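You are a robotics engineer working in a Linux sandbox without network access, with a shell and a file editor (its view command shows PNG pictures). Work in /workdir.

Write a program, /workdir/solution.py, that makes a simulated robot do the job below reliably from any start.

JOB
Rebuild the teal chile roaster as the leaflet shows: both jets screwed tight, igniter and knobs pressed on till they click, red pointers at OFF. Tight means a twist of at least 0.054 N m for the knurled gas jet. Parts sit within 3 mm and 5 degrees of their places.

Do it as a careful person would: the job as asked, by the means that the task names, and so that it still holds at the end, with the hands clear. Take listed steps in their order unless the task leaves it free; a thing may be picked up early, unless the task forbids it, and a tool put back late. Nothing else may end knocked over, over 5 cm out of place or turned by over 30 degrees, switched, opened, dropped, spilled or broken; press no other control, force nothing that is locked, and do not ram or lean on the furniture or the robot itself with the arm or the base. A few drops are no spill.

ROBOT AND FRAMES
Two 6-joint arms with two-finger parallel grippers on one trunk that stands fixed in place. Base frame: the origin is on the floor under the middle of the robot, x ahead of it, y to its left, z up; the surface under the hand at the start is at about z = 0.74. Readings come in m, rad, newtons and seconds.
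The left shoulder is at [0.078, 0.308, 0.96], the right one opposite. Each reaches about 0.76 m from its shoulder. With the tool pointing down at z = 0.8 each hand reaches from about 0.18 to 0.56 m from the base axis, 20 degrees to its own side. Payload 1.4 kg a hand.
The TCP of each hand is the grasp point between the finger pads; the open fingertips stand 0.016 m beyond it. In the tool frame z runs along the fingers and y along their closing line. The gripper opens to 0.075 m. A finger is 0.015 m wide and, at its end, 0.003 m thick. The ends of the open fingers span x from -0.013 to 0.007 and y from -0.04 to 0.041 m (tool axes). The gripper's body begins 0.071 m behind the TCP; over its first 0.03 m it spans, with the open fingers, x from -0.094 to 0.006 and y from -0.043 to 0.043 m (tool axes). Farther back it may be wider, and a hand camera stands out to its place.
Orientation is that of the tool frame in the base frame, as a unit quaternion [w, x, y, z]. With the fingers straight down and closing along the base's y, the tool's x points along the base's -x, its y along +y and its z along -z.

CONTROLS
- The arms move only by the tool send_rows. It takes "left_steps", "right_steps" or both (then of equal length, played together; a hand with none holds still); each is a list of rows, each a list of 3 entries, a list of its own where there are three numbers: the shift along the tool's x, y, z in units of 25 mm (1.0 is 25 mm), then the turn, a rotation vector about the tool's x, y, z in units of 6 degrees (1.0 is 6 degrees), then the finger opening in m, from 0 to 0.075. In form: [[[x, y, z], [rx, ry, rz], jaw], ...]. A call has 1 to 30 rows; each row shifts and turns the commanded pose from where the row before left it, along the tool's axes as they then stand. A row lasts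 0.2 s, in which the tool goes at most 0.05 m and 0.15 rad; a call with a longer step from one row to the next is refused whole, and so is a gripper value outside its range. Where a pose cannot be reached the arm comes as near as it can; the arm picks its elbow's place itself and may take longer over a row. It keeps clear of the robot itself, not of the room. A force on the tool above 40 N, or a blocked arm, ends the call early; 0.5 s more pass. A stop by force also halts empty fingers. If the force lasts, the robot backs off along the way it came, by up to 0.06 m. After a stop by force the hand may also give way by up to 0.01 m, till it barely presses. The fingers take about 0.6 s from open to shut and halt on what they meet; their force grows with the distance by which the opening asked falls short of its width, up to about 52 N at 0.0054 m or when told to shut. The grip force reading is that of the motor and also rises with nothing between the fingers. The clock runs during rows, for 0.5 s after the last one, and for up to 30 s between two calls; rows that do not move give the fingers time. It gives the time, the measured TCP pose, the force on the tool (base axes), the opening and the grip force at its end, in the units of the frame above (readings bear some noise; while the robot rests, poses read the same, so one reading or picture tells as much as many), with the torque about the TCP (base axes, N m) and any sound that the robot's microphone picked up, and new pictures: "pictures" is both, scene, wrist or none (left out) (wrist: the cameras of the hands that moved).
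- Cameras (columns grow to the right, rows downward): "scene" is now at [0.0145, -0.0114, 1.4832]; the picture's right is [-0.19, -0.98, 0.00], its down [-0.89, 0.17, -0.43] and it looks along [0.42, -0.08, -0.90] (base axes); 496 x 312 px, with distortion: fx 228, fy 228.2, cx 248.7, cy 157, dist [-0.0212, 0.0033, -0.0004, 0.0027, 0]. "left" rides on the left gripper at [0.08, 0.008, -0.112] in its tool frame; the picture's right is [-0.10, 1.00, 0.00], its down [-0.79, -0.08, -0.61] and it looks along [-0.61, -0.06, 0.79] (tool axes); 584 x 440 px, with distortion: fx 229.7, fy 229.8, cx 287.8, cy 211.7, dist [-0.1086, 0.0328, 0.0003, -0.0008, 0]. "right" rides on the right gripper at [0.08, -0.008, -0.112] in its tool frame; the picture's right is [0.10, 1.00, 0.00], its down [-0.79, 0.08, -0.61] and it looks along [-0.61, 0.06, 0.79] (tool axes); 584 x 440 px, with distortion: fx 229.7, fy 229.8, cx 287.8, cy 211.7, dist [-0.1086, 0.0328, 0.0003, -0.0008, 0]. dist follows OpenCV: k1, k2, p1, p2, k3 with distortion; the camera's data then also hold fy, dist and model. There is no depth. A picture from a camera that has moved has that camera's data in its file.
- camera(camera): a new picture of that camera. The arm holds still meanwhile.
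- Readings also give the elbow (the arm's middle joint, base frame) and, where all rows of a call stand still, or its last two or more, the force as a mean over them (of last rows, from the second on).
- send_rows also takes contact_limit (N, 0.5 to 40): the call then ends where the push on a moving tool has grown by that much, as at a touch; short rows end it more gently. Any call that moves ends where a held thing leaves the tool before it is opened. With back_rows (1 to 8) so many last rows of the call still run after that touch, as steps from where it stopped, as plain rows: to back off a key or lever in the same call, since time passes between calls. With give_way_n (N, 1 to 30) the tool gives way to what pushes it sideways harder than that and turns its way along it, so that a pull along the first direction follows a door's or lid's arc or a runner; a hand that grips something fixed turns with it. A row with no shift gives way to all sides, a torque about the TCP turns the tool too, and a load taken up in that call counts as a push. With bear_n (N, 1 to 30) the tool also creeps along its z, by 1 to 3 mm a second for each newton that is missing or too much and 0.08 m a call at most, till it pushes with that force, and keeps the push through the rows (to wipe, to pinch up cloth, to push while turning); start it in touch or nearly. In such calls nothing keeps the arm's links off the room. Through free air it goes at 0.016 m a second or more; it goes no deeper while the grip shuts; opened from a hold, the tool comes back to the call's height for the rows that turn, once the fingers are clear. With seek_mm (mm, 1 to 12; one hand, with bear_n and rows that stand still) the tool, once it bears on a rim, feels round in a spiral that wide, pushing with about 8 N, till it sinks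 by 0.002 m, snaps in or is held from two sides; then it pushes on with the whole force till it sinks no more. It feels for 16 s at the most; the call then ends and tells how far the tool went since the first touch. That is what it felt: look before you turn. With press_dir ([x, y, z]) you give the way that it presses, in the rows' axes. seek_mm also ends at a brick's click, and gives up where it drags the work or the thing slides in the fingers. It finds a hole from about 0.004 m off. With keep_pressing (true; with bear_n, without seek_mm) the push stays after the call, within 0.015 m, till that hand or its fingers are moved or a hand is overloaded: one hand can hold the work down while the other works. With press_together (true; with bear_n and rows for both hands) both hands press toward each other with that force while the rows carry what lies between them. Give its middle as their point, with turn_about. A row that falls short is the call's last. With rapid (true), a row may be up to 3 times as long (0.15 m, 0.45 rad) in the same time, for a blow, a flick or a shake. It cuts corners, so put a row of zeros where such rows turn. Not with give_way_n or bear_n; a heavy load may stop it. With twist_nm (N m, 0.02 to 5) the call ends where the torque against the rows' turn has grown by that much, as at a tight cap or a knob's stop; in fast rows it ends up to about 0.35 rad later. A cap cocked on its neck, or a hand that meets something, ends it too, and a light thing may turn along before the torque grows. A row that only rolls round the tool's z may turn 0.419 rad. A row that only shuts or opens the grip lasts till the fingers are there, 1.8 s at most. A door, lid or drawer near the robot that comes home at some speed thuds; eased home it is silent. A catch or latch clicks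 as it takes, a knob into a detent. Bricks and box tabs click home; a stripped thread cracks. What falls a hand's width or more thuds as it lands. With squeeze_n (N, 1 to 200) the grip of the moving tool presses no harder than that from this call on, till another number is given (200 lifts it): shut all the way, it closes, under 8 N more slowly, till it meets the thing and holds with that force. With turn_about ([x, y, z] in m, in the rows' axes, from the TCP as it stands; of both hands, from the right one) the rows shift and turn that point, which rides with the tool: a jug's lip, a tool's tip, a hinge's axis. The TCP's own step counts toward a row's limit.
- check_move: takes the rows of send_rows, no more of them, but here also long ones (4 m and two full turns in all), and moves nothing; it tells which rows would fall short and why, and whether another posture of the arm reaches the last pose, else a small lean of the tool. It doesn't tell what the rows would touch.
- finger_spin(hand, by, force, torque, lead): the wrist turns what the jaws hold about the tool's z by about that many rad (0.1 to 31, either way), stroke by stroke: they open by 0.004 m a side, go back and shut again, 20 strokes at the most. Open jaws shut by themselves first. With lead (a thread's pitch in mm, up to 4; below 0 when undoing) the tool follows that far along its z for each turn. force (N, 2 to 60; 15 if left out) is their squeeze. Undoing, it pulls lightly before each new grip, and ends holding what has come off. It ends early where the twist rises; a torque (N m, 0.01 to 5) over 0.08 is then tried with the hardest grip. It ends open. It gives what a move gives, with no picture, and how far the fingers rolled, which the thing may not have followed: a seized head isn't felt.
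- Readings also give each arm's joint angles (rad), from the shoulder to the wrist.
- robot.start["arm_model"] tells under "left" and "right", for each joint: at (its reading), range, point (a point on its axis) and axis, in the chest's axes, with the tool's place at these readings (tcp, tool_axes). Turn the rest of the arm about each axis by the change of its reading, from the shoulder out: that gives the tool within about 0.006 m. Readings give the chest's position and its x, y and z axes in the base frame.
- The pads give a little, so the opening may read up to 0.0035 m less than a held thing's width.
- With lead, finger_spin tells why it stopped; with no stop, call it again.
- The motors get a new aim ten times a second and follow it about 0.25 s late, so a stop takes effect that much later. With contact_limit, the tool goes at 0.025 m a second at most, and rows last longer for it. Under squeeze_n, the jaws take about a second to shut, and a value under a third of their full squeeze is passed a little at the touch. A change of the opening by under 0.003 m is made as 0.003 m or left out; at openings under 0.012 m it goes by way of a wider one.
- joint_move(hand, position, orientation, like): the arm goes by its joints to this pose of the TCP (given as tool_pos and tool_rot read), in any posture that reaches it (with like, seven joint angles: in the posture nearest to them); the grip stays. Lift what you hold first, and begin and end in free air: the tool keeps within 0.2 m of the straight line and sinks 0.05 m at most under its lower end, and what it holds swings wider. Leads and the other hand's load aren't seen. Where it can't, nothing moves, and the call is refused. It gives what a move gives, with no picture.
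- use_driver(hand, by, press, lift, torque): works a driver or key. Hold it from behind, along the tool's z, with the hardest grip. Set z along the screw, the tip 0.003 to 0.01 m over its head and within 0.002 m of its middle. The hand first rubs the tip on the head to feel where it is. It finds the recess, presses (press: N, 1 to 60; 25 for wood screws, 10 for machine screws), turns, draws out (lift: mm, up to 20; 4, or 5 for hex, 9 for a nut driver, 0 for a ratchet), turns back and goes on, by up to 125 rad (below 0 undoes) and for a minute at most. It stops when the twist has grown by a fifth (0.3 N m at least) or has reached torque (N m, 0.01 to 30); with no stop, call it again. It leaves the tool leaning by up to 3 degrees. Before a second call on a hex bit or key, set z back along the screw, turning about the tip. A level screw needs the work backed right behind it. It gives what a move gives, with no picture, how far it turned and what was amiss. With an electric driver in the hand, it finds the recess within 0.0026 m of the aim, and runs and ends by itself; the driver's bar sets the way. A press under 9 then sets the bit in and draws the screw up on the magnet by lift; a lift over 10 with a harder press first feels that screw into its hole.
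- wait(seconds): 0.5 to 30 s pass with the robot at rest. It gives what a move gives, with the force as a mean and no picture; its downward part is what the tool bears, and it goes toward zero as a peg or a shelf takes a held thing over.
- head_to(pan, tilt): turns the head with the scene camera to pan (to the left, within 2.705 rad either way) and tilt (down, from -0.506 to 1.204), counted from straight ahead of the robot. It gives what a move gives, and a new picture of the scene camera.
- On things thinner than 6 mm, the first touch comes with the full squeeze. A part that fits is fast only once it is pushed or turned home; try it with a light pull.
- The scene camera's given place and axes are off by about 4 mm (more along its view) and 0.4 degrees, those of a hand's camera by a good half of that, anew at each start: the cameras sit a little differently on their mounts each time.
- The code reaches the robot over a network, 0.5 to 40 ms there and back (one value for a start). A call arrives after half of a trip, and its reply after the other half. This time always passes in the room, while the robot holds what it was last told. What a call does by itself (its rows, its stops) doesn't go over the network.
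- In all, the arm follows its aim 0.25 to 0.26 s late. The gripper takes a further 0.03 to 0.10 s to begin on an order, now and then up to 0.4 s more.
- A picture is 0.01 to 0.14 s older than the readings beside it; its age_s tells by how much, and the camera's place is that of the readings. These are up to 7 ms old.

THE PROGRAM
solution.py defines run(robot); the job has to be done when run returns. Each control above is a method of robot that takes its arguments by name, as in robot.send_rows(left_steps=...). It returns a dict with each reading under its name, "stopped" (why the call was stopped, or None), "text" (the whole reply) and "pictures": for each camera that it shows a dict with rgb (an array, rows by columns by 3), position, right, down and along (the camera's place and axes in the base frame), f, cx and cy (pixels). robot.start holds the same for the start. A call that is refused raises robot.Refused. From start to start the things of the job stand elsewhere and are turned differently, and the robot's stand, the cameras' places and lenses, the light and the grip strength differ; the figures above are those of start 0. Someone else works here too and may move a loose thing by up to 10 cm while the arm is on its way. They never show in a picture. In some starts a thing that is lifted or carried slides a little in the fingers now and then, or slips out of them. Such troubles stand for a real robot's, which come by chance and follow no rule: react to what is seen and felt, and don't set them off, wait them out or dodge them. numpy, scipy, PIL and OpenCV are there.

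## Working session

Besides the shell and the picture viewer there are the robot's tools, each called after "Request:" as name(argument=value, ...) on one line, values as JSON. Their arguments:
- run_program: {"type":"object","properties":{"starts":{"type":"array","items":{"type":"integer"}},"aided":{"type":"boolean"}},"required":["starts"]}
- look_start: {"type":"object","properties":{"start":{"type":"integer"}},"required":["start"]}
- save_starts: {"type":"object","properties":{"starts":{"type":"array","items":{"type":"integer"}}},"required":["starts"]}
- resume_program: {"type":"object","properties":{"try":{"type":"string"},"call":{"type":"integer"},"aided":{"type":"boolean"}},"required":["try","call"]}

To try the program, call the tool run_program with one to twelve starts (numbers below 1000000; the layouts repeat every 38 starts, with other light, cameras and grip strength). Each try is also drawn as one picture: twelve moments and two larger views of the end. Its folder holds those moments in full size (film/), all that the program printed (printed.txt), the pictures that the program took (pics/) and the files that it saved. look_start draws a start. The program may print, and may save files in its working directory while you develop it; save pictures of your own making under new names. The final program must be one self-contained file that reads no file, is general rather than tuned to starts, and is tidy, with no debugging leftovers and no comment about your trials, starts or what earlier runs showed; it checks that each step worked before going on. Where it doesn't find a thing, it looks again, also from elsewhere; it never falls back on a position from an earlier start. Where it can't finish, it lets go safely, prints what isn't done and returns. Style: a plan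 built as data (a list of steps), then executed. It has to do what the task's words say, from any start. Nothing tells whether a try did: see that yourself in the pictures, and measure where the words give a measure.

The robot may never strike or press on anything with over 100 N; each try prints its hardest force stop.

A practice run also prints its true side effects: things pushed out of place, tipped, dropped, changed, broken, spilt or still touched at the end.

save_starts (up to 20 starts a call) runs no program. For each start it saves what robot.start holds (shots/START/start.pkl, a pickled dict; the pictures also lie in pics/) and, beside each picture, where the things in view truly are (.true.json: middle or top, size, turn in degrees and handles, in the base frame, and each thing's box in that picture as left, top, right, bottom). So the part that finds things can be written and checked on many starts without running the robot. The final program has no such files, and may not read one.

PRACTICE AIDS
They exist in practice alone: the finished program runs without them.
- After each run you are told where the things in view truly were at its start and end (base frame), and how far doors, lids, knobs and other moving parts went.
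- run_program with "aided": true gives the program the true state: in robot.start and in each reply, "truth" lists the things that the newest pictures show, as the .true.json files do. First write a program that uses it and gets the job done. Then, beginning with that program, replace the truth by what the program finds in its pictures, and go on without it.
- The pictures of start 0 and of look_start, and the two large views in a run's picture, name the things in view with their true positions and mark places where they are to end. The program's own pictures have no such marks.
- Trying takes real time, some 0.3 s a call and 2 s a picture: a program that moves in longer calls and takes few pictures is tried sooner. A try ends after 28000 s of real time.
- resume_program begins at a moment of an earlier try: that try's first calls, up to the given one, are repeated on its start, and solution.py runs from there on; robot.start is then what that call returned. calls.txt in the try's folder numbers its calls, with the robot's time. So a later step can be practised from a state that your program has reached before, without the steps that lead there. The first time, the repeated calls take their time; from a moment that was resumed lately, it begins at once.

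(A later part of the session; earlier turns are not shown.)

```bash
cd /workdir; cat src/40* src/50* src/51* src/52* 
```

```text
# ------------------------------------------------------------------ vision

# Colours of solids. Where two meet, the edge is told by the first of them.
RED, BRASS, WHITE, BLACK, METAL, TEAL, WOOD, FINGER, NOTHING = range(9)
TABLE_GREEN = np.array([106, 128, 110], np.float32)


def ramp(x, low, high):
    return np.clip((x - low) / (high - low), 0, 1)


def camera_pose(picture):
    T = frame(1000 * np.array(picture["position"]))
    axes = np.transpose([picture["right"], picture["down"], picture["along"]])
    T[:3, :3] = Rotation.from_matrix(axes).as_matrix()
    return T


class Shot:
    """A picture, its camera's pose, and the known bodies that may hide things in it."""

    def __init__(self, picture, pose, bodies=()):
        self.rgb, self.pose, self.bodies = picture["rgb"], pose, list(bodies)
        self.focal = np.array([picture["f"], picture.get("fy", picture["f"])])
        self.centre = np.array([picture["cx"], picture["cy"]])
        self.dist = np.array(picture.get("dist", np.zeros(5)), float)
        self.bands, self.likeness = colour_maps(self.rgb)
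        self.landmarks = []    # those that were made out in it

    @property
    def eye(self):
        return self.pose[:3, 3]

    def project(self, points):
        Y = (np.asarray(points, float) - self.eye) @ self.pose[:3, :3]
        depth = np.maximum(Y[..., 2], 0.3 * norm(Y))
        x, y = Y[..., 0] / depth, Y[..., 1] / depth
        r2 = x * x + y * y
        k1, k2, p1, p2, k3 = self.dist
        gain = 1 + r2 * (k1 + r2 * (k2 + r2 * k3))
        u = x * gain + 2 * p1 * x * y + p2 * (r2 + 2 * x * x)
        v = y * gain + 2 * p2 * x * y + p1 * (r2 + 2 * y * y)
        return np.stack([u, v], -1) * self.focal + self.centre

    def rays(self, pixels):
        flat = ((np.asarray(pixels, float) - self.centre) / self.focal).reshape(-1, 1, 2)
        flat = cv2.undistortPoints(flat, np.eye(3), self.dist)[:, 0]
        rays = np.c_[flat, np.ones(len(flat))] @ self.pose[:3, :3].T
        return rays / norm(rays)[:, None]

    def inside(self, pixels, border=3):
        size = np.array(self.rgb.shape[1::-1])
        return ((pixels >= border) & (pixels < size - border)).all(-1)

    def sample(self, image, pixels):
        """Values of an image at a two-dimensional array of pixel positions."""
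        return np.concatenate([cv2.remap(image, np.float32(pixels[k:k + 30000]), None, cv2.INTER_LINEAR,
                                         borderMode=cv2.BORDER_REPLICATE)
                               for k in range(0, len(pixels), 30000)])

    def sees(self, points, shape, pose=None, slack=1.0):
        """Which points on a shape lie in the picture, unhidden. Given its pose, it hides some itself."""
        bodies = [body for body in self.bodies if body[0] is not shape]
        bodies += [] if pose is None else [(shape, pose)]
        rays = points - self.eye
        depth, _ = cast(bodies, self.eye, rays / norm(rays)[:, None])
        return self.inside(self.project(points)) & (depth > norm(rays) - slack)

    @cached_property
    def unhidden(self):
        """An image that is 1 where the hand is out of the way."""
        pixels = np.mgrid[2:self.rgb.shape[1]:4, 2:self.rgb.shape[0]:4].T
        _, colour = cast(self.bodies[:1], self.eye, self.rays(pixels))
        free = cv2.erode(np.float32(colour != FINGER).reshape(pixels.shape[:2]), np.ones((3, 3)))
        return cv2.resize(free, self.rgb.shape[1::-1])

    def blank(self, bodies):
        """Take the colours of known bodies out, so that nothing else is found in them."""
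        for shape, pose in bodies:
            for solid in shape:
                rim = cv2.convexHull(np.int32(self.project(carry(pose, solid.points(10))).round()))
                cv2.fillConvexPoly(self.likeness[solid.colour], rim, 0)
                cv2.polylines(self.likeness[solid.colour], [rim], True, 0, 4)

    def likeness_at(self, colour, points):
        """How like a colour a two-dimensional array of points looks, and which are in view."""
        pixels = self.project(points)
        seen = self.sample(self.unhidden, pixels) * self.inside(pixels)
        return self.sample(self.likeness[colour], pixels) * seen, seen


def colour_maps(rgb):
    """For each colour, a band in which it stands out and each pixel's likeness to it."""
    rgb = cv2.GaussianBlur(rgb.astype(np.float32), (0, 0), 0.7)
    r, g, b = cv2.split(rgb)
    table = rgb[(g > 1.1 * r) & (g < 1.5 * r) & (g > 1.02 * b)]
    r, g, b = cv2.split(rgb * TABLE_GREEN / np.median([*table[::20], *[TABLE_GREEN] * 50], 0))
    level = (r + g + b) / 3 + 12
    red, yellow = (r - g) / level, (r + 0.5 * g - 1.5 * b) / (1.5 * level)
    teal, light, pale = (g + b - 2 * r) / (2 * level), np.log(level / 127), np.log((b + 12) / 122)
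    tint = np.hypot(2 * red, yellow)
    bands = {RED: red / 2, BRASS: yellow, WHITE: pale, BLACK: -light, METAL: -tint,
             TEAL: teal, WOOD: red}
    grey = ramp(red, -0.125, -0.07) * ramp(tint, 0.42, 0.28)
    likeness = {RED: ramp(red, 0.3, 0.6), BRASS: ramp(yellow, 0.52, 0.68),
                WHITE: grey * ramp(tint, 0.33, 0.22) * ramp(light, -0.5, -0.1),
                BLACK: grey * ramp(light, -0.3, -0.6),
                METAL: grey * ramp(light, -0.9, -0.5), TEAL: ramp(teal, 0.35, 0.55),
                WOOD: ramp(red, 0.03, 0.12)}
    return np.dstack([bands[colour] for colour in range(FINGER)]), likeness


def edge_normals(shot, edges):
    """Pixel positions of edge points, and unit vectors toward the edges' left."""
    pixels = shot.project(edges[:, :3])
    along = shot.project(edges[:, :3] + 0.1 * edges[:, 3:6]) - pixels
    along /= norm(along)[:, None] + 1e-12
    return pixels, np.c_[along[:, 1], -along[:, 0]]


def edge_profiles(shot, image, pixels, normals, reach):
    """The image across each edge point, in half pixels, smoothed along the edge."""
    steps = np.arange(-reach - 2, reach + 2.01, 0.5)
    across = pixels[:, None] + steps[:, None] * normals[:, None]
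    along = 0.8 * np.c_[-normals[:, 1], normals[:, 0]][:, None]
    return sum(shot.sample(image, across + k * along) for k in (-1, 0, 1)) / 3


def best_peaks(response, reach):
    """Offset in pixels and weight of the best peak near the middle of each row."""
    steps = 0.5 * (np.arange(response.shape[1]) - (response.shape[1] - 1) / 2)
    middle = response[:, 1:-1]
    peaks = (middle >= response[:, :-2]) & (middle > response[:, 2:])
    merit = np.where(peaks, middle * np.exp(-(steps[1:-1] / reach) ** 2), 0)
    rows, best = np.arange(len(response)), merit.argmax(1) + 1
    before, peak, after = (response[rows, best + k] for k in (-1, 0, 1))
    found = merit.max(1) > 0
    offset = steps[best] + 0.25 * (before - after) / np.minimum(before - 2 * peak + after, -1e-9)
    return np.where(found, offset, 0), np.where(found, ramp(peak, 0, 0.15) ** 2, 0)


@dataclass
class Fit:
    pose: np.ndarray
    score: float           # the share of the model's edges that were found in place
    count: int             # how many of its edge points were in view
    information: np.ndarray


def fit_edges(shot, model, pose, spread, reaches):
    """Move a model until its edges lie on the picture's.

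    spread is the covariance of the first guess, and reaches are the distances
    in pixels over which edges are looked for, round by round. Blur may swell
    or shrink the whole outline a little, which is fitted along with the pose."""
    guess, prior = pose, block_diag(inv(spread), model.swell ** -2)
    for reach in reaches:
        try:
            points, pixels, normals, offset, weight = model.measure(shot, pose, reach)
        except Unseen:
            return Fit(guess, 0.0, 0, 0 * spread)
        shifts = np.stack([((shot.project(points + 0.1 * e) - pixels) * normals).sum(1) / 0.1
                           for e in np.eye(3)], 1)
        J = np.c_[shifts, np.cross(points - pose[:3, 3], shifts), np.ones(len(points))]
        step, pull = np.zeros(7), prior @ np.r_[twist(pose, guess), 0]
        for k in range(6):
            scale = max(0.6, 0.6 * reach * 0.7 ** k)
            robust = weight / (1 + ((offset - J @ step) / scale) ** 2) ** 2
            information = J.T @ (J * robust[:, None])
            step = np.linalg.solve(information + prior, J.T @ (robust * offset) - pull)
        pose = nudge(pose, step[:6])
    score = weight[abs(offset - J @ step) < 1].sum() / max(20, len(weight))
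    information -= np.outer(information[6], information[6]) / (information + prior)[6, 6]
    return Fit(pose, score, len(weight), information[:6, :6])


def spread(shift, height, tilt, turn):
    """Covariance of a pose from its deviations in mm and degrees."""
    return np.diag(np.r_[shift, shift, height, np.radians([tilt, tilt, turn])] ** 2)


def grid(centre, reach, step):
    """Points at height zero, in rows along x and columns along y."""
    xs, ys = (np.arange(-r, r + 1e-6, s) for r, s in np.broadcast(np.broadcast_to(reach, 2), step))
    return np.dstack(np.meshgrid(centre[0] + xs, centre[1] + ys, 0.0, indexing="ij"))


def best_apart(places, scores, apart, count):
    """Indices of the best scores whose places lie apart from each other."""
    scores, chosen = scores.copy(), []
    while len(chosen) < count and scores.max() > -np.inf:
        chosen.append(scores.argmax())
        scores[norm(places - places[chosen[-1]]) < apart] = -np.inf
    return chosen


# ------------------------------------------------------------- the roaster
# Its frame: origin in the middle of the burner on the top face, x toward the
# back, y to the left of someone who stands at the knobs.

STUDS = [(0.0, 22.3), (0.0, -22.3)]
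SOCKET = (-75.1, 0.0)
STEMS = [(-139.8, 56.0), (-139.8, -56.0)]
SLOT_ANGLES = (45, 135, 225, 315)


class Roaster:
    name, level, swell = "roaster", 800.0, 0.001
    body = [box(TEAL, (-175, 110), (-125, 125), (-54, -1)),
            box(METAL, (-99, 104), (-118, 118), (-2, -0.7))]
    fittings = ([Tube(METAL, 45, 0, 6.6, 40.2), Tube(METAL, 9.4, 0, 8.7, pose=at(*SOCKET, 0))]
                + [Tube(BRASS, 3, 0, 9, pose=at(*p, 0)) for p in STUDS]
                + [Tube(BRASS, 3, 0, 17, pose=at(*p, 0)) for p in STEMS]
                + [box(METAL, (86, 117), (-7.5, 7.5), (0, 16.3), at(0, 0, 0, a))
                   for a in SLOT_ANGLES])
    shape = body + fittings

    def __init__(self):
        """Rows of point, tangent, band, order (1 a step, 2 a line) and sign."""
        def oblong(x0, x1, half, z, step):
            return outline(np.array([(x0, -half, z), (x1, -half, z),
                                     (x1, half, z), (x0, half, z)]), step)

        plain, dark, paint = (BLACK, 1, 0), (BLACK, 1, 1), (BLACK, 2, -1)
        marks = [(oblong(-99.2, 104.3, 118.1, -0.7, 6), (TEAL, 1, -1)),
                 (circle((0, 0, 6.6), 45.1, 6), plain), (circle((0, 0, 6.6), 40.2, 5), plain),
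                 (circle((*SOCKET, 8.7), 2.8, 2), dark), (circle((*SOCKET, 8.7), 9.4, 4), plain)]
        marks += [(carry_edges(at(0, 0, 0, a), oblong(89.6, 113.7, 3.75, 16.3, 3)), dark)
                  for a in SLOT_ANGLES]
        strokes = [(-2.1, 37.6, 7.1, 37.6), (-2.1, 31, 7.1, 31), (-2.1, 26, 7.1, 26),
                   (2.5, 35.8, 2.5, 32.8), (-0.6, -25.5, 5.2, -25.5), (-0.6, -26.5, -0.6, -30.5),
                   (27.9, 0.6, 34.3, 0.6), (34.3, -0.4, 34.3, -3.9),
                   (27.9, -6.4, 34.3, -6.4), (34.3, -7.4, 34.3, -10.9)]
        lettering = np.vstack([segment((a, b, 0), (c, d, 0), 2.5) for a, b, c, d in strokes]
                              + [circle((2.3, -35, 0), 2.9, 3), circle((31.1, 7.1, 0), 3.2, 3)])
        for stem in STEMS:
            marks += [(circle((*stem, 0.3), 6.9, 3), (BRASS, 1, 1)),
                      (carry_edges(at(*stem, 0), lettering), paint)]
        self.edges = np.vstack([np.c_[rows, np.tile(kind, (len(rows), 1))] for rows, kind in marks])

    def measure(self, shot, pose, reach):
        edges = carry_edges(pose, self.edges)
        edges = edges[shot.sees(edges[:, :3], self.shape, pose, slack=3)]
        if len(edges) < 10:
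            raise Unseen("the roaster is out of view")
        pixels, normals = edge_normals(shot, edges)
        band, order, sign = edges[:, 6].astype(int), edges[:, 7:8], edges[:, 8:9]
        profile = edge_profiles(shot, shot.bands, pixels, normals, reach)
        profile = profile[np.arange(len(edges)), :, band]
        response = np.where(order == 1, profile[:, 5:-1] - profile[:, 1:-5],
                            profile[:, 3:-3] - (profile[:, 6:] + profile[:, :-6]) / 2)
        response = np.where(sign == 0, abs(response), response * sign)
        return edges[:, :3], pixels, normals, *best_peaks(response, reach)

    def candidates(self, shot, guess, reach, step, turns, count):
        """The poses around a guess at which the teal in the picture fits best."""
        offsets, poses, scores = grid((0, 0), reach, step).reshape(-1, 3), [], []
        for turn in turns:
            pose = guess @ at(0, 0, 0, turn)
            points = carry(pose, grid((-32, 0), (216, 180), 12).reshape(-1, 3))
            points = points[shot.sees(points, self.shape, pose, slack=40)]
            if len(points) == 0:
                raise Unseen("the roaster is out of view")
            rays = (points - shot.eye) / norm(points - shot.eye)[:, None]
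            depth, colour = cast([(self.body, pose)], shot.eye, rays)
            points[colour != NOTHING] = (shot.eye + rays * depth[:, None])[colour != NOTHING]
            teal, _ = shot.likeness_at(TEAL, points + offsets[:, None])
            scores.append(teal @ np.where(colour == TEAL, 1.0, -0.7) / max(1, (colour == TEAL).sum()))
            poses += [frame(offset) @ pose for offset in offsets]
        scores, poses = np.concatenate(scores), np.array(poses)
        return poses[best_apart(poses[:, :3, 3], scores, 2 * step, count)]


ROASTER = Roaster()


# ------------------------------------------------------------- the gripper

FINGER_FACES = ([(6.5, 16), (-3, 15.5), (-12, 7), (-18, 0), (-34, -20), (6.5, -20)],    # x, z
                [(6.5, -20), (-34, -20), (-60, -40), (-100, -57), (-100, -66), (7, -66)])
HAND_BODY = [box(FINGER, (-100, 7), (-45, 45), (-101, -66)),
             box(FINGER, (-76, -12), (-32, 32), (-200, -101))]
CAMERA_BODY = box(FINGER, (62, 93), (-26, 26), (-138, -100))
PADS = at(1.5, 0, 12.5)    # where the fingertips hold small things


def finger_part(face, opening):
    corners = np.array([(x, opening / 2 + y, z) for x, z in face
                        for y in (0, np.interp(-z, (-16, 20, 66), (2.5, 11, 24)))])
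    return [Hull(FINGER, corners * (1, sign, 1)) for sign in (1, -1)]


@cache
def hand_shape(opening):
    """The gripper in the tool frame, without its camera."""
    return [solid for face in FINGER_FACES for solid in finger_part(face, opening)] + HAND_BODY


@cache
def hand_points(opening):
    """Points on the two fingertips, and on the rest of the hand."""
    shape = hand_shape(opening)
    return points_on(shape[:2], 5), points_on(shape[2:] + [CAMERA_BODY], 18)


def pinch(point, yaw, lean=0.0):
    """The hand pose whose fingertips straddle an upright line and just reach down to a point."""
    rise = 3.5 * np.cos(np.radians(lean)) + 5 * abs(np.sin(np.radians(lean)))
    return hand_pose(np.add(point, (0, 0, rise)), yaw, lean) @ inv(PADS)


class Fingers:
    """The outline of both fingers as their own camera sees it."""

    RIM = np.array([(-34, 0, -25), (-25.1, 0, -12), (-17.8, 0, 0), (-11.6, 0, 7), (-7.2, 0, 12),
                    (-2.9, 0, 15), (4.2, 0.9, 16), (6.2, 2.2, 16), (5, 3.7, 14), (5, 4.8, 8),
                    (5, 6.2, 0), (5, 8.6, -12), (5, 12.2, -20), (5, 16.3, -30), (5, 20.6, -40)])

    swell = 0.001

    def __init__(self, opening):
        rims = [(self.RIM + (0, opening / 2, 0)) * (1, sign, 1) for sign in (1, -1)]
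        self.edges = np.vstack([segment(a, b, 2.5) for rim in rims for a, b in zip(rim, rim[1:])])

    def measure(self, shot, pose, reach):
        edges = carry_edges(pose, self.edges)
        pixels, normals = edge_normals(shot, edges)
        profile = edge_profiles(shot, np.exp(-shot.bands[..., BLACK] / 2), pixels, normals, reach)
        response = 2 * abs(profile[:, 5:-1] - profile[:, 1:-5]) / profile.mean(1, keepdims=True)
        return edges[:, :3], pixels, normals, *best_peaks(response, reach)


# ------------------------------------------------- finding things in pictures

class Model:
    """A shape to look for. Its first solid is the one that tells most."""

    swell = 0.5    # pixels

    def __init__(self, name, shape):
        self.name, self.shape = name, shape
        self.cores = {}
        for colour in dict.fromkeys(solid.colour for solid in shape):
            points = np.vstack([solid.core() for solid in shape if solid.colour == colour])
            self.cores[colour] = np.random.default_rng(0).permutation(points)[:60]

    def measure(self, shot, pose, reach):
        """Points on the outline, and how far and how clearly the picture shows it beside them."""
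        eye, own = carry(inv(pose), shot.eye), [(self.shape, pose)]
        step = 2.5 * norm(eye) / shot.focal[0]
        edges = carry_edges(pose, np.vstack([solid.edges(eye, step) for solid in self.shape]))
        edges = edges[shot.sees(edges[:, :3], self.shape, pose, slack=0.2)]
        if len(edges) < 6:
            raise Unseen(f"the {self.name} is out of view")
        pixels, normals = edge_normals(shot, edges)
        left, right = (cast(own, shot.eye, shot.rays(pixels + k * normals))[1] for k in (1, -1))
        profile = edge_profiles(shot, shot.bands, pixels, normals, reach)
        rise = profile[:, 5:-1] - profile[:, 1:-5]
        band = np.minimum(left, right) % FINGER
        response = np.sign(right - left)[:, None] * rise[np.arange(len(edges)), :, band]
        response += 0.3 * abs(rise[..., BLACK])
        keep = left != right
        if keep.sum() < 6:
            raise Unseen(f"the {self.name} is hidden")
        outward, (offset, weight) = np.sign(left - right)[keep], best_peaks(response[keep], reach)
        return edges[keep, :3], pixels[keep], normals[keep] * outward[:, None], offset * outward, weight

    def halo(self, attitude):
        """Points around the first solid, where its colour should have ended."""
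        points = carry(attitude, self.shape[0].points(5))
        middle, height = (points.min(0) + points.max(0)) / 2, np.ptp(points[:, 2])
        rim = (shadow(points) - middle) * (1, 1, 0)
        rim = outline(rim, norm(rim).max() / 3)[:, :3]
        return middle + rim * (1.1 + (3 + 0.3 * height) / norm(rim))[:, None]

    def likeness(self, shot, attitude, places=np.zeros((1, 3))):
        """How well the colours in a picture suit this attitude at each of many places."""
        def share(colour, points):
            like, seen = shot.likeness_at(colour, places[:, None] + points)
            return like.sum(1) / np.maximum(seen.sum(1), 0.6 * len(points))

        first, *others = (share(colour, carry(attitude, points))
                          for colour, points in self.cores.items())
        return first + 0.3 * sum(others) - share(self.shape[0].colour, self.halo(attitude))

    def guesses(self, shot, attitudes, places, count):
        """The likeliest poses among these attitudes at these places."""
        colour, poses, scores = self.shape[0].colour, [], []
        for attitude in attitudes:
            probes = places[:, None] + carry(attitude, self.cores[colour][:8])
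            likely = places[shot.likeness_at(colour, probes)[0].mean(1) > 0.25]
            if len(likely):
                scores.append(self.likeness(shot, attitude, likely))
                poses.append(attitude + np.pad(likely[..., None], ((0, 0), (0, 1), (3, 0))))
        if not poses:
            return []
        scores, poses = np.concatenate(scores), np.concatenate(poses)
        apart = 4 + 0.15 * np.ptp(self.cores[colour], axis=0).max()
        return [poses[k] for k in best_apart(poses[:, :3, 3], scores, apart, count) if scores[k] > 0.4]


class Landmark(Model):
    """A wooden thing that lies on the table and helps to calibrate the arms."""

    level = TABLE

    def candidates(self, shot, guess, reach, step, turns, count):
        places = grid(guess[:2, 3], reach, step).reshape(-1, 3) + (0, 0, TABLE)
        return self.guesses(shot, [at(0, 0, 0, yaw_of(guess) + a) for a in turns], places, count)


BOARD = Landmark("board", [box(WOOD, (-150, 150), (-137.5, 137.5), (0, 6))])
STAND = Landmark("stand", [box(WOOD, (-42.5, 42.5), (-135, 135), (0, 22))])
# Other people's things lie to the left of the board: low ones first, then tall ones.
KEEP_OUT = [box(WOOD, (-190, 250), (141, 400), (0, 45)), box(WOOD, (-190, 250), (177, 400), (0, 195))]
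```

```bash
cd /workdir; cat src/54* src/60* src/70* 
```

```text
# --------------------------------------------------------------- the parts
# A part's frame has its origin under its middle, as it sits on the roaster.

ROUND = 15    # a round part is taken to look the same after every turn of so many degrees
ALONG_X = frame(w=(0, np.pi / 2, 0))
LEANS = range(-20, 56, 5)


@dataclass(eq=False)
class Grip:
    poses: np.ndarray    # of the hand, in the part's frame
    width: float
    opening: int
    squeeze: int = 200

    def fits(self, width):
        return abs(width - self.width) < 3.5


def pinches(point, yaws=(0,), leans=LEANS):
    return np.array([pinch(point, yaw, lean) for yaw in yaws for lean in leans])


def plate(corners):
    """A black piece that stands in the x-z plane."""
    return Hull(BLACK, [(x, y, z) for x, z in corners for y in (-3.65, 3.65)])


def lying(radius, middle):
    return at(-middle, 0, radius) @ ALONG_X


def headings(rest, period, step):
    """The distinct attitudes of a part that rests so and, upright, has this symmetry."""
    return [at(0, 0, 0, yaw) @ rest for yaw in range(0, period if abs(rest[2, 2]) > 0.9 else 360, step)]


@dataclass(eq=False)
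class Kind(Model):
    name: str
    shape: list
    grips: list
    lift: float                 # so far above its seat, it is clear of it
    count: int = 1
    weight: float = 0.0         # N
    symmetry: int = ROUND
    play: float = 2.0           # so far off its seat, it still goes in
    enough: float = 1.2         # how much outline and colour together prove it to be there
    rests: tuple = (np.eye(4),)    # the ways in which it lies on flat ground
    homes: tuple = ()           # its places in the stand
    spare_turns: tuple = ()     # turns at which a seat can hold it between two grasps

    def __post_init__(self):
        super().__init__(self.name, self.shape)
        self.turns = np.array([at(0, 0, 0, yaw) for yaw in range(0, 360, self.symmetry)])
        self.surface = points_on(self.shape, 6)
        self.radius = int(norm(self.surface[:, :2]).max())

    def best_turn(self, shot, pose):
        """The pose turned about the part's own axis, if that suits the picture's colours better."""
        if self.symmetry == ROUND:
            return pose
        yaws = range(-self.symmetry // 2, self.symmetry // 2, 5)
        merits = [self.likeness(shot, pose @ at(0, 0, 0, yaw))[0] + 0.02 * (yaw == 0) for yaw in yaws]
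        return pose @ at(0, 0, 0, yaws[np.argmax(merits)])

    def in_view(self, shot, pose):
        return (norm(pose[:3, 3] - shot.eye) < 420
                and shot.sees(carry(pose, self.surface), self.shape).mean() > 0.62)


@dataclass(eq=False)
class Part:
    kind: Kind
    pose: np.ndarray


JET = Kind(
    "gas jet", [Tube(BRASS, 7.3, 0, 10), Tube(BRASS, 2.5, 10, 15)],
    [Grip(pinches((0, 0, 3.5)), 13.7, 25, 25)], lift=9, count=2, play=1.5,
    homes=[at(x, 110, 22) for x in (-23, 23)])
IGNITER = Kind(
    "igniter", [Tube(WHITE, 6, 9, 29.8), Tube(WHITE, 3.5, 29.8, 32), Tube(BRASS, 2.7, 0, 9)],
    [Grip(pinches((0, 0, 14), leans=range(-90, 91, 5)), 10.6, 26, 40)], lift=11, play=1.5,
    rests=[np.eye(4), lying(6, 19)], homes=[at(0, 60, 13)])
BURNER = Kind(
    "burner body", [Tube(METAL, 56, 18, 24), Tube(METAL, 49.4, 0, 18), Tube(METAL, 35, 24, 28, 31),
                    Tube(METAL, 14.5, 24, 37), Tube(METAL, 9.5, 37, 43),
                    *(Tube(BLACK, 3.1, 24, 24.3, pose=at(0, y, 0)) for y in (22, -22))],
    [Grip(pinches((0, 0, 26), range(0, 180, 10)), 28.6, 44),
     Grip(pinches((0, 0, 38.5), range(0, 180, 10), range(60, 80, 4)), 18.5, 36)], lift=20, weight=2.3, symmetry=180)
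LARGE_RING = Kind(
    "large flame ring", [Tube(BRASS, 56, 0, 13.3, 37.2)],
    [Grip(pinches((0, 46.6, 5.5), (0, 180)), 19.2, 34)], lift=10, weight=4.0)
LARGE_COVER = Kind(
    "large flame cover", [Tube(BLACK, 60, 8.5, 12, 30), Tube(BLACK, 35, 0, 8.5, 32)],
    [Grip(pinches((0, 45, 3), (0, 180)), 30.2, 44)], lift=10, weight=2.5)
SMALL_RING = Kind(
    "small flame ring", [Tube(BRASS, 18.5, 0, 13.5, 10.5)],
    [Grip(pinches((0, 0, 4)), 35.8, 46)], lift=12, weight=0.8)
SMALL_COVER = Kind(
    "small flame cover", [Tube(BLACK, 22, 6.7, 11.6), Tube(BLACK, 9.5, 0, 6.7)],
    [Grip(pinches((0, 0, 3)), 42.6, 56)], lift=11, weight=0.8)
SUPPORT = Kind(
    "pan support", [plate([(-11.5, 0), (11.5, 0), (11.5, 69.5), (-11.5, 69.5)]),
                    plate([(11.5, 48), (20.5, 58), (20.5, 69.5), (11.5, 69.5)]),
                    plate([(20.5, 58), (50, 64), (50, 69.5), (20.5, 69.5)]),
                    plate([(-11.5, 69.5), (-4, 69.5), (-4, 77), (-11.5, 77)])],
    [Grip(pinches((0, 0, 50), (0, 180), range(-30, 46, 5)), 7.6, 24)], lift=20, count=4, weight=0.6,
    symmetry=360, play=1.0, rests=[], homes=[at(0, y, 6) for y in (11, -29, -69, -109)],
    spare_turns=(0, 180))
KNOB = Kind(
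    "gas knob", [Tube(WHITE, 19.8, 0, 13.5), box(WHITE, (-17.7, 17.7), (-5.5, 5.5), (13.5, 27.5)),
                 box(RED, (2.5, 15.5), (-1.5, 1.5), (27.5, 27.8))],
    [Grip(pinches((0, 0, 4), range(0, 360, 15)), 38.6, 54), Grip(pinches((0, 0, 16), (0, 180)), 10.9, 28)],
    lift=18, count=2, weight=0.3, symmetry=360)
SCREEN = Kind(
    "roasting screen", [Tube(METAL, 100, 0, 7, 93), Tube(WOOD, 9.3, 112, 171, pose=at(0, 0, 26) @ ALONG_X)],
    [Grip(np.array([hand_pose((123, 0, 26), yaw, lean, side) @ at(0, 0, -6) for yaw in (0, 180)
                    for lean in range(-10, 31, 10) for side in range(-45, 46, 9)]), 19.0, 44)],
    lift=14, weight=2.3, symmetry=360, enough=1.6, spare_turns=(90, 180, 270))
KINDS = (SCREEN, LARGE_COVER, LARGE_RING, BURNER, SUPPORT, SMALL_COVER, KNOB, SMALL_RING, IGNITER, JET)


# ------------------------------------------------------------- calibration

LANDMARKS = (ROASTER, BOARD, STAND)


class Calibration:
    """A Kalman filter over the errors of both arms' readings and the landmarks' places.

    An arm's errors are joint offsets, a shift of its base, a shift and a turn of
    its tool, and a local rest that fades as the arm moves on."""

    LOCAL = np.r_[0.9, 0.9, 0.9, np.radians([0.4, 0.4, 0.2])]
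    ARM = np.r_[np.radians([0.5, 0.5, 0.7, 3.5, 2.2, 2.8]), 4, 4, 5, 2, 2, 4, [0.007] * 3, LOCAL]
    STATES = dict(zip(("left", "right", *LANDMARKS), np.split(np.arange(51), (21, 42, 45, 48))))

    def __init__(self):
        self.state, self.covariance, self.last_q = np.zeros(51), np.zeros((51, 51)), {}
        for side in SHOULDER:
            # In the usual working posture, the base's shift makes up for the offsets.
            factors = np.eye(21)
            factors[6:9, :6] = -forward(side, np.array([0, -0.9, 1.2, 1.27, 0, 0]))[1][:3]
            factors *= self.ARM
            self.covariance[np.ix_(*[self.STATES[side]] * 2)] = factors @ factors.T

    def place(self, landmark):
        x, y, yaw = self.state[self.STATES[landmark]]
        return at(x, y, landmark.level, np.degrees(yaw))

    def put(self, landmark, pose, shift, turn):
        """Start again from this pose of a landmark, good to so many mm and degrees."""
        states = self.STATES[landmark]
        self.state[states] = *pose[:2, 3], np.radians(yaw_of(pose))
        self.covariance[states, :] = self.covariance[:, states] = 0
        self.doubt(landmark, shift, turn)

    def doubt(self, landmark, shift, turn):
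        states = self.STATES[landmark]
        self.covariance[states, states] += np.array([shift, shift, np.radians(turn)]) ** 2

    def errors(self, side):
        offsets, shift, tool, local = np.split(self.state[self.STATES[side]], (6, 9, 15))
        return offsets, frame(tool[:3], tool[3:]), local + np.r_[shift, 0, 0, 0]

    def pose(self, side, q):
        """Where the hand truly is at these readings of the joints."""
        offsets, tool, rest = self.errors(side)
        return nudge(forward(side, q + offsets)[0] @ tool, rest)

    def angles(self, side, poses, least_bend):
        offsets, tool, rest = self.errors(side)
        return inverse(side, nudge(poses, -rest) @ inv(tool), least_bend) - offsets

    def moved_to(self, side, q):
        """Let the local error fade. A nearly straight arm's readings count for little."""
        keep = np.exp(-norm(q - self.last_q.get(side, q + 9)) / 0.5)
        local = self.STATES[side][-6:]
        self.state[local] *= keep
        self.covariance[local, :] *= keep
        self.covariance[:, local] *= keep
        size = self.LOCAL * (1 + np.array([8, 8, 8, 2, 2, 2]) * ramp(q[2], 0.85, 0.25) ** 2)
        self.covariance[local, local] += (1 - keep ** 2) * size ** 2
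        self.last_q[side] = q

    def sensitivity(self, side, q, point, landmark=None):
        """How the twist by which a thing at this point seems off depends on the state."""
        T, J = forward(side, q + self.errors(side)[0])
        lever = np.eye(6)
        lever[:3, 3:] = np.cross(np.eye(3), point - T[:3, 3]).T
        H = np.zeros((6, 51))
        H[:, self.STATES[side]] = -lever @ np.hstack(
            [J, np.eye(6, 3), np.kron(np.eye(2), T[:3, :3]), np.eye(6)])
        if landmark:
            H[[0, 1, 5], self.STATES[landmark]] = 1
        return H

    def spread(self, H):
        return H @ self.covariance @ H.T + spread(0.3, 0.3, 0.1, 0.1)

    def update(self, H, seen, information):
        """Take in the twist by which a landmark seemed off its expected pose."""
        noise = inv(information + 1e-3 * inv(self.spread(H))) + spread(0.1, 0.1, 0.03, 0.03)
        gain = self.covariance @ H.T @ inv(H @ self.covariance @ H.T + noise)
        self.state += gain @ seen
        self.covariance -= gain @ H @ self.covariance
        self.covariance = (self.covariance + self.covariance.T) / 2


# ------------------------------------------------------------------ an arm

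TRAVEL_HEIGHT = 845.0    # nothing of the hand or its load goes lower between two places
EASY_BEND = 0.85         # an elbow that is bent less reads badly and may stall
DITHER = np.outer([1, -0.85, 0.7, -0.55, 0.4, -0.25, 0.1, 0], [12, 16, -16, 16, 16, 16]) / 1000


class Arm:
    """Moves one arm between true poses, through its joint angles."""

    def __init__(self, robot, side, calibration):
        self.robot, self.side, self.calibration = robot, side, calibration
        self.take(robot.start)
        self.mount = inv(forward(side, self.q)[0]) @ camera_pose(robot.start["pictures"][side])
        self.lens_shift = np.zeros(3)
        self.command = self.q     # the joint angles last asked for
        self.bias = np.zeros(6)   # by how much they lead the readings at rest
        self.jaw = 75.0           # the opening asked for
        self.load = None          # the part in the hand
        self.hold = None          # the grip that holds it
        self.held = np.eye(4)     # its pose in the tool frame
        self.weight = 0.0         # how much of it the arm bears
        self.clicks = 0

    def take(self, reply):
        read = frame(1000 * np.array(reply[self.side + "_tool_pos"]))
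        w, x, y, z = reply[self.side + "_tool_rot"]
        read[:3, :3] = Rotation.from_quat([x, y, z, w]).as_matrix()
        self.reply, self.q = reply, inverse(self.side, read)
        self.width = 1000 * reply[self.side + "_width"]

    @property
    def pose(self):
        return self.calibration.pose(self.side, self.q)

    def heading(self, point):
        return np.degrees(np.arctan2(*(point - SHOULDER[self.side])[1::-1]))

    def angles(self, poses, least_bend=LOW[2]):
        return self.calibration.angles(self.side, poses, least_bend)

    def strain(self, poses):
        """A cost for each pose that grows near the arm's limits and is infinite beyond them."""
        q = self.angles(poses, 0.0)
        margin = np.minimum(q - LOW, HIGH - q).min(-1)
        bend = np.minimum(q[..., 2], inverse(self.side, poses)[..., 2])
        cost = 100 * np.maximum(0, 1.05 - bend) ** 2 + 300 * np.maximum(0, 0.22 - margin) ** 2
        return np.where((margin > 0.03) & (bend > LOW[2]), cost, np.inf)

    def aim(self, pose, force=(0, 0, 0), least_bend=LOW[2]):
        """The joint angles to ask for, for the hand to carry its load at a pose and push so."""
        q = np.clip(self.angles(pose, least_bend), LOW, HIGH)
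        lift = np.array([0, 0, self.weight])
        wrench = np.r_[lift + force, np.cross(pose[:3, :3] @ self.held[:3, 3], lift)]
        return q + self.bias + forward(self.side, q)[1].T @ wrench / STIFFNESS

    def play(self, path, **options):
        """Send one row for each set of joint angles."""
        for first in range(0, len(path), 30):
            rows, pose = [], forward(self.side, self.command)[0]
            for self.command in np.clip(path[first:first + 30], LOW - 0.03, HIGH + 0.01):
                step = inv(pose) @ forward(self.side, self.command)[0]
                pose = pose @ step
                turn = Rotation.from_matrix(step[:3, :3]).as_rotvec(degrees=True)
                rows.append([(step[:3, 3] / 25).tolist(), (turn / 6).tolist(), self.jaw / 1000])
            self.take(self.robot.send_rows(**{self.side + "_steps": rows}, **options))
            self.clicks += any(sound in self.reply["text"] for sound in ("snap", "click"))
            if self.reply["stopped"]:
                self.command = self.q
                raise Trouble(f"the {self.side} arm stopped: {self.reply['stopped']}")

    def paced(self, path, pace):
        """Rows through these joint angles at up to so many mm a row, easing in and out."""
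        path = np.array([self.command, *path])
        poses = [forward(self.side, q)[0] for q in path]
        steps = np.array([twist(b, a) for a, b in zip(poses, poses[1:])])
        costs = np.max([norm(steps[:, :3]), 320 * norm(steps[:, 3:]),
                        250 * abs(np.diff(path, axis=0)).max(1)], 0) / pace
        marks = np.r_[0, np.cumsum(costs + 1e-6)]
        count = int(np.ceil(marks[-1])) + 2
        speeds = np.minimum(1, np.minimum(np.arange(count), np.arange(count)[::-1]) * 0.4 + 0.3)
        times = np.cumsum(speeds) / speeds.sum() * marks[-1]
        return np.transpose([np.interp(times, marks, joint) for joint in path.T])

    def follow(self, path, pace=40.0):
        self.play(self.paced(path, pace))

    def straight(self, start, end):
        """Joint angles along a line. Where it rises, the elbow is not stretched further."""
        lower = min(start, end, key=lambda pose: pose[2, 3])
        upright = norm(twist(end, start)[:2]) < 3
        least_bend = min(EASY_BEND, self.angles(lower)[2] - 0.15) if upright else 0
        step = twist(end, start)
        count = int(max(norm(step[:3]) / 15, norm(step[3:]) / 0.06)) + 1
        return [self.aim(nudge(start, step * k / count), least_bend=max(LOW[2], least_bend))
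                for k in range(1, count + 1)]

    def line(self, pose, pace=25.0):
        self.follow(self.straight(self.pose, pose), pace)

    def outline(self):
        """Points on the hand and its load, in the tool frame."""
        load = [carry(self.held, self.load.kind.surface)] if self.load else []
        return np.vstack([*hand_points(round(self.width)), *load])

    def travel(self, pose, relief):
        """Go straight up, across above everything on the way, and straight down to the pose."""
        points, floor = self.outline(), TRAVEL_HEIGHT

        def aloft(T):
            return raised(T, max(0, floor - carry(T, points)[:, 2].min()))

        def eased(T):
            return self.calibration.pose(self.side, self.angles(aloft(T), EASY_BEND))

        for floor in np.arange(floor, 1000, 12):
            q0, q1 = self.angles(eased(self.pose)), self.angles(eased(pose))
            across = np.array([eased(self.calibration.pose(self.side, q))
                               for q in np.linspace(q0, q1, int(abs(q1 - q0).max() / 0.05) + 2)])
            if relief.clearance(across, points, 22).min() > 20:
                break
        self.follow(self.straight(self.pose, aloft(self.pose)) + [self.aim(T) for T in across]
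                    + self.straight(aloft(pose), pose))

    def settle(self, pose, within=0.6, tries=4, point=(0, 0, 0)):
        """Shake the joints' friction off and correct until a point of the hand is in place."""
        for k in range(tries):
            self.play(self.aim(pose) + DITHER if k else
                      [*self.paced([self.aim(pose)], 20)[:-1], *self.aim(pose) + DITHER])
            lag = np.clip(self.angles(pose), LOW, HIGH) - self.q
            self.bias = np.clip(self.bias + (0.5 if k else 0.8) * lag, -0.08, 0.08)
            error = carry(pose, point) - carry(self.pose, point)
            if norm(error[:2]) < within and abs(error[2]) < 2 * within:
                break

    def relax(self):
        """Stop pushing and carrying, so that the arm does not spring when it lets go."""
        self.weight = 0.0
        self.follow([self.q + self.bias], 20)

    def grip(self, opening, **options):
        self.jaw = float(np.clip(opening, 0, 75))
        self.play([self.command], **options)

    def shoot(self, bodies):
        picture = self.robot.camera(camera=self.side)["pictures"][self.side]
        self.q = inverse(self.side, camera_pose(picture) @ inv(self.mount))
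        self.calibration.moved_to(self.side, self.q)
        shot = Shot(picture, None)
        self.locate(shot, bodies)
        return shot

    def locate(self, shot, bodies):
        """Give a shot the camera's pose and the bodies in view, as they are known by now."""
        hand = self.pose
        load = [(self.load.kind.shape, hand @ self.held)] if self.load else []
        shot.pose = hand @ frame(self.lens_shift) @ self.mount
        shot.bodies = [(hand_shape(round(self.width)), hand), *load, *bodies]

    def spread_at(self, point):
        """The covariance with which the camera tells the pose of a thing at this point."""
        return self.calibration.spread(self.calibration.sensitivity(self.side, self.q, point))
```

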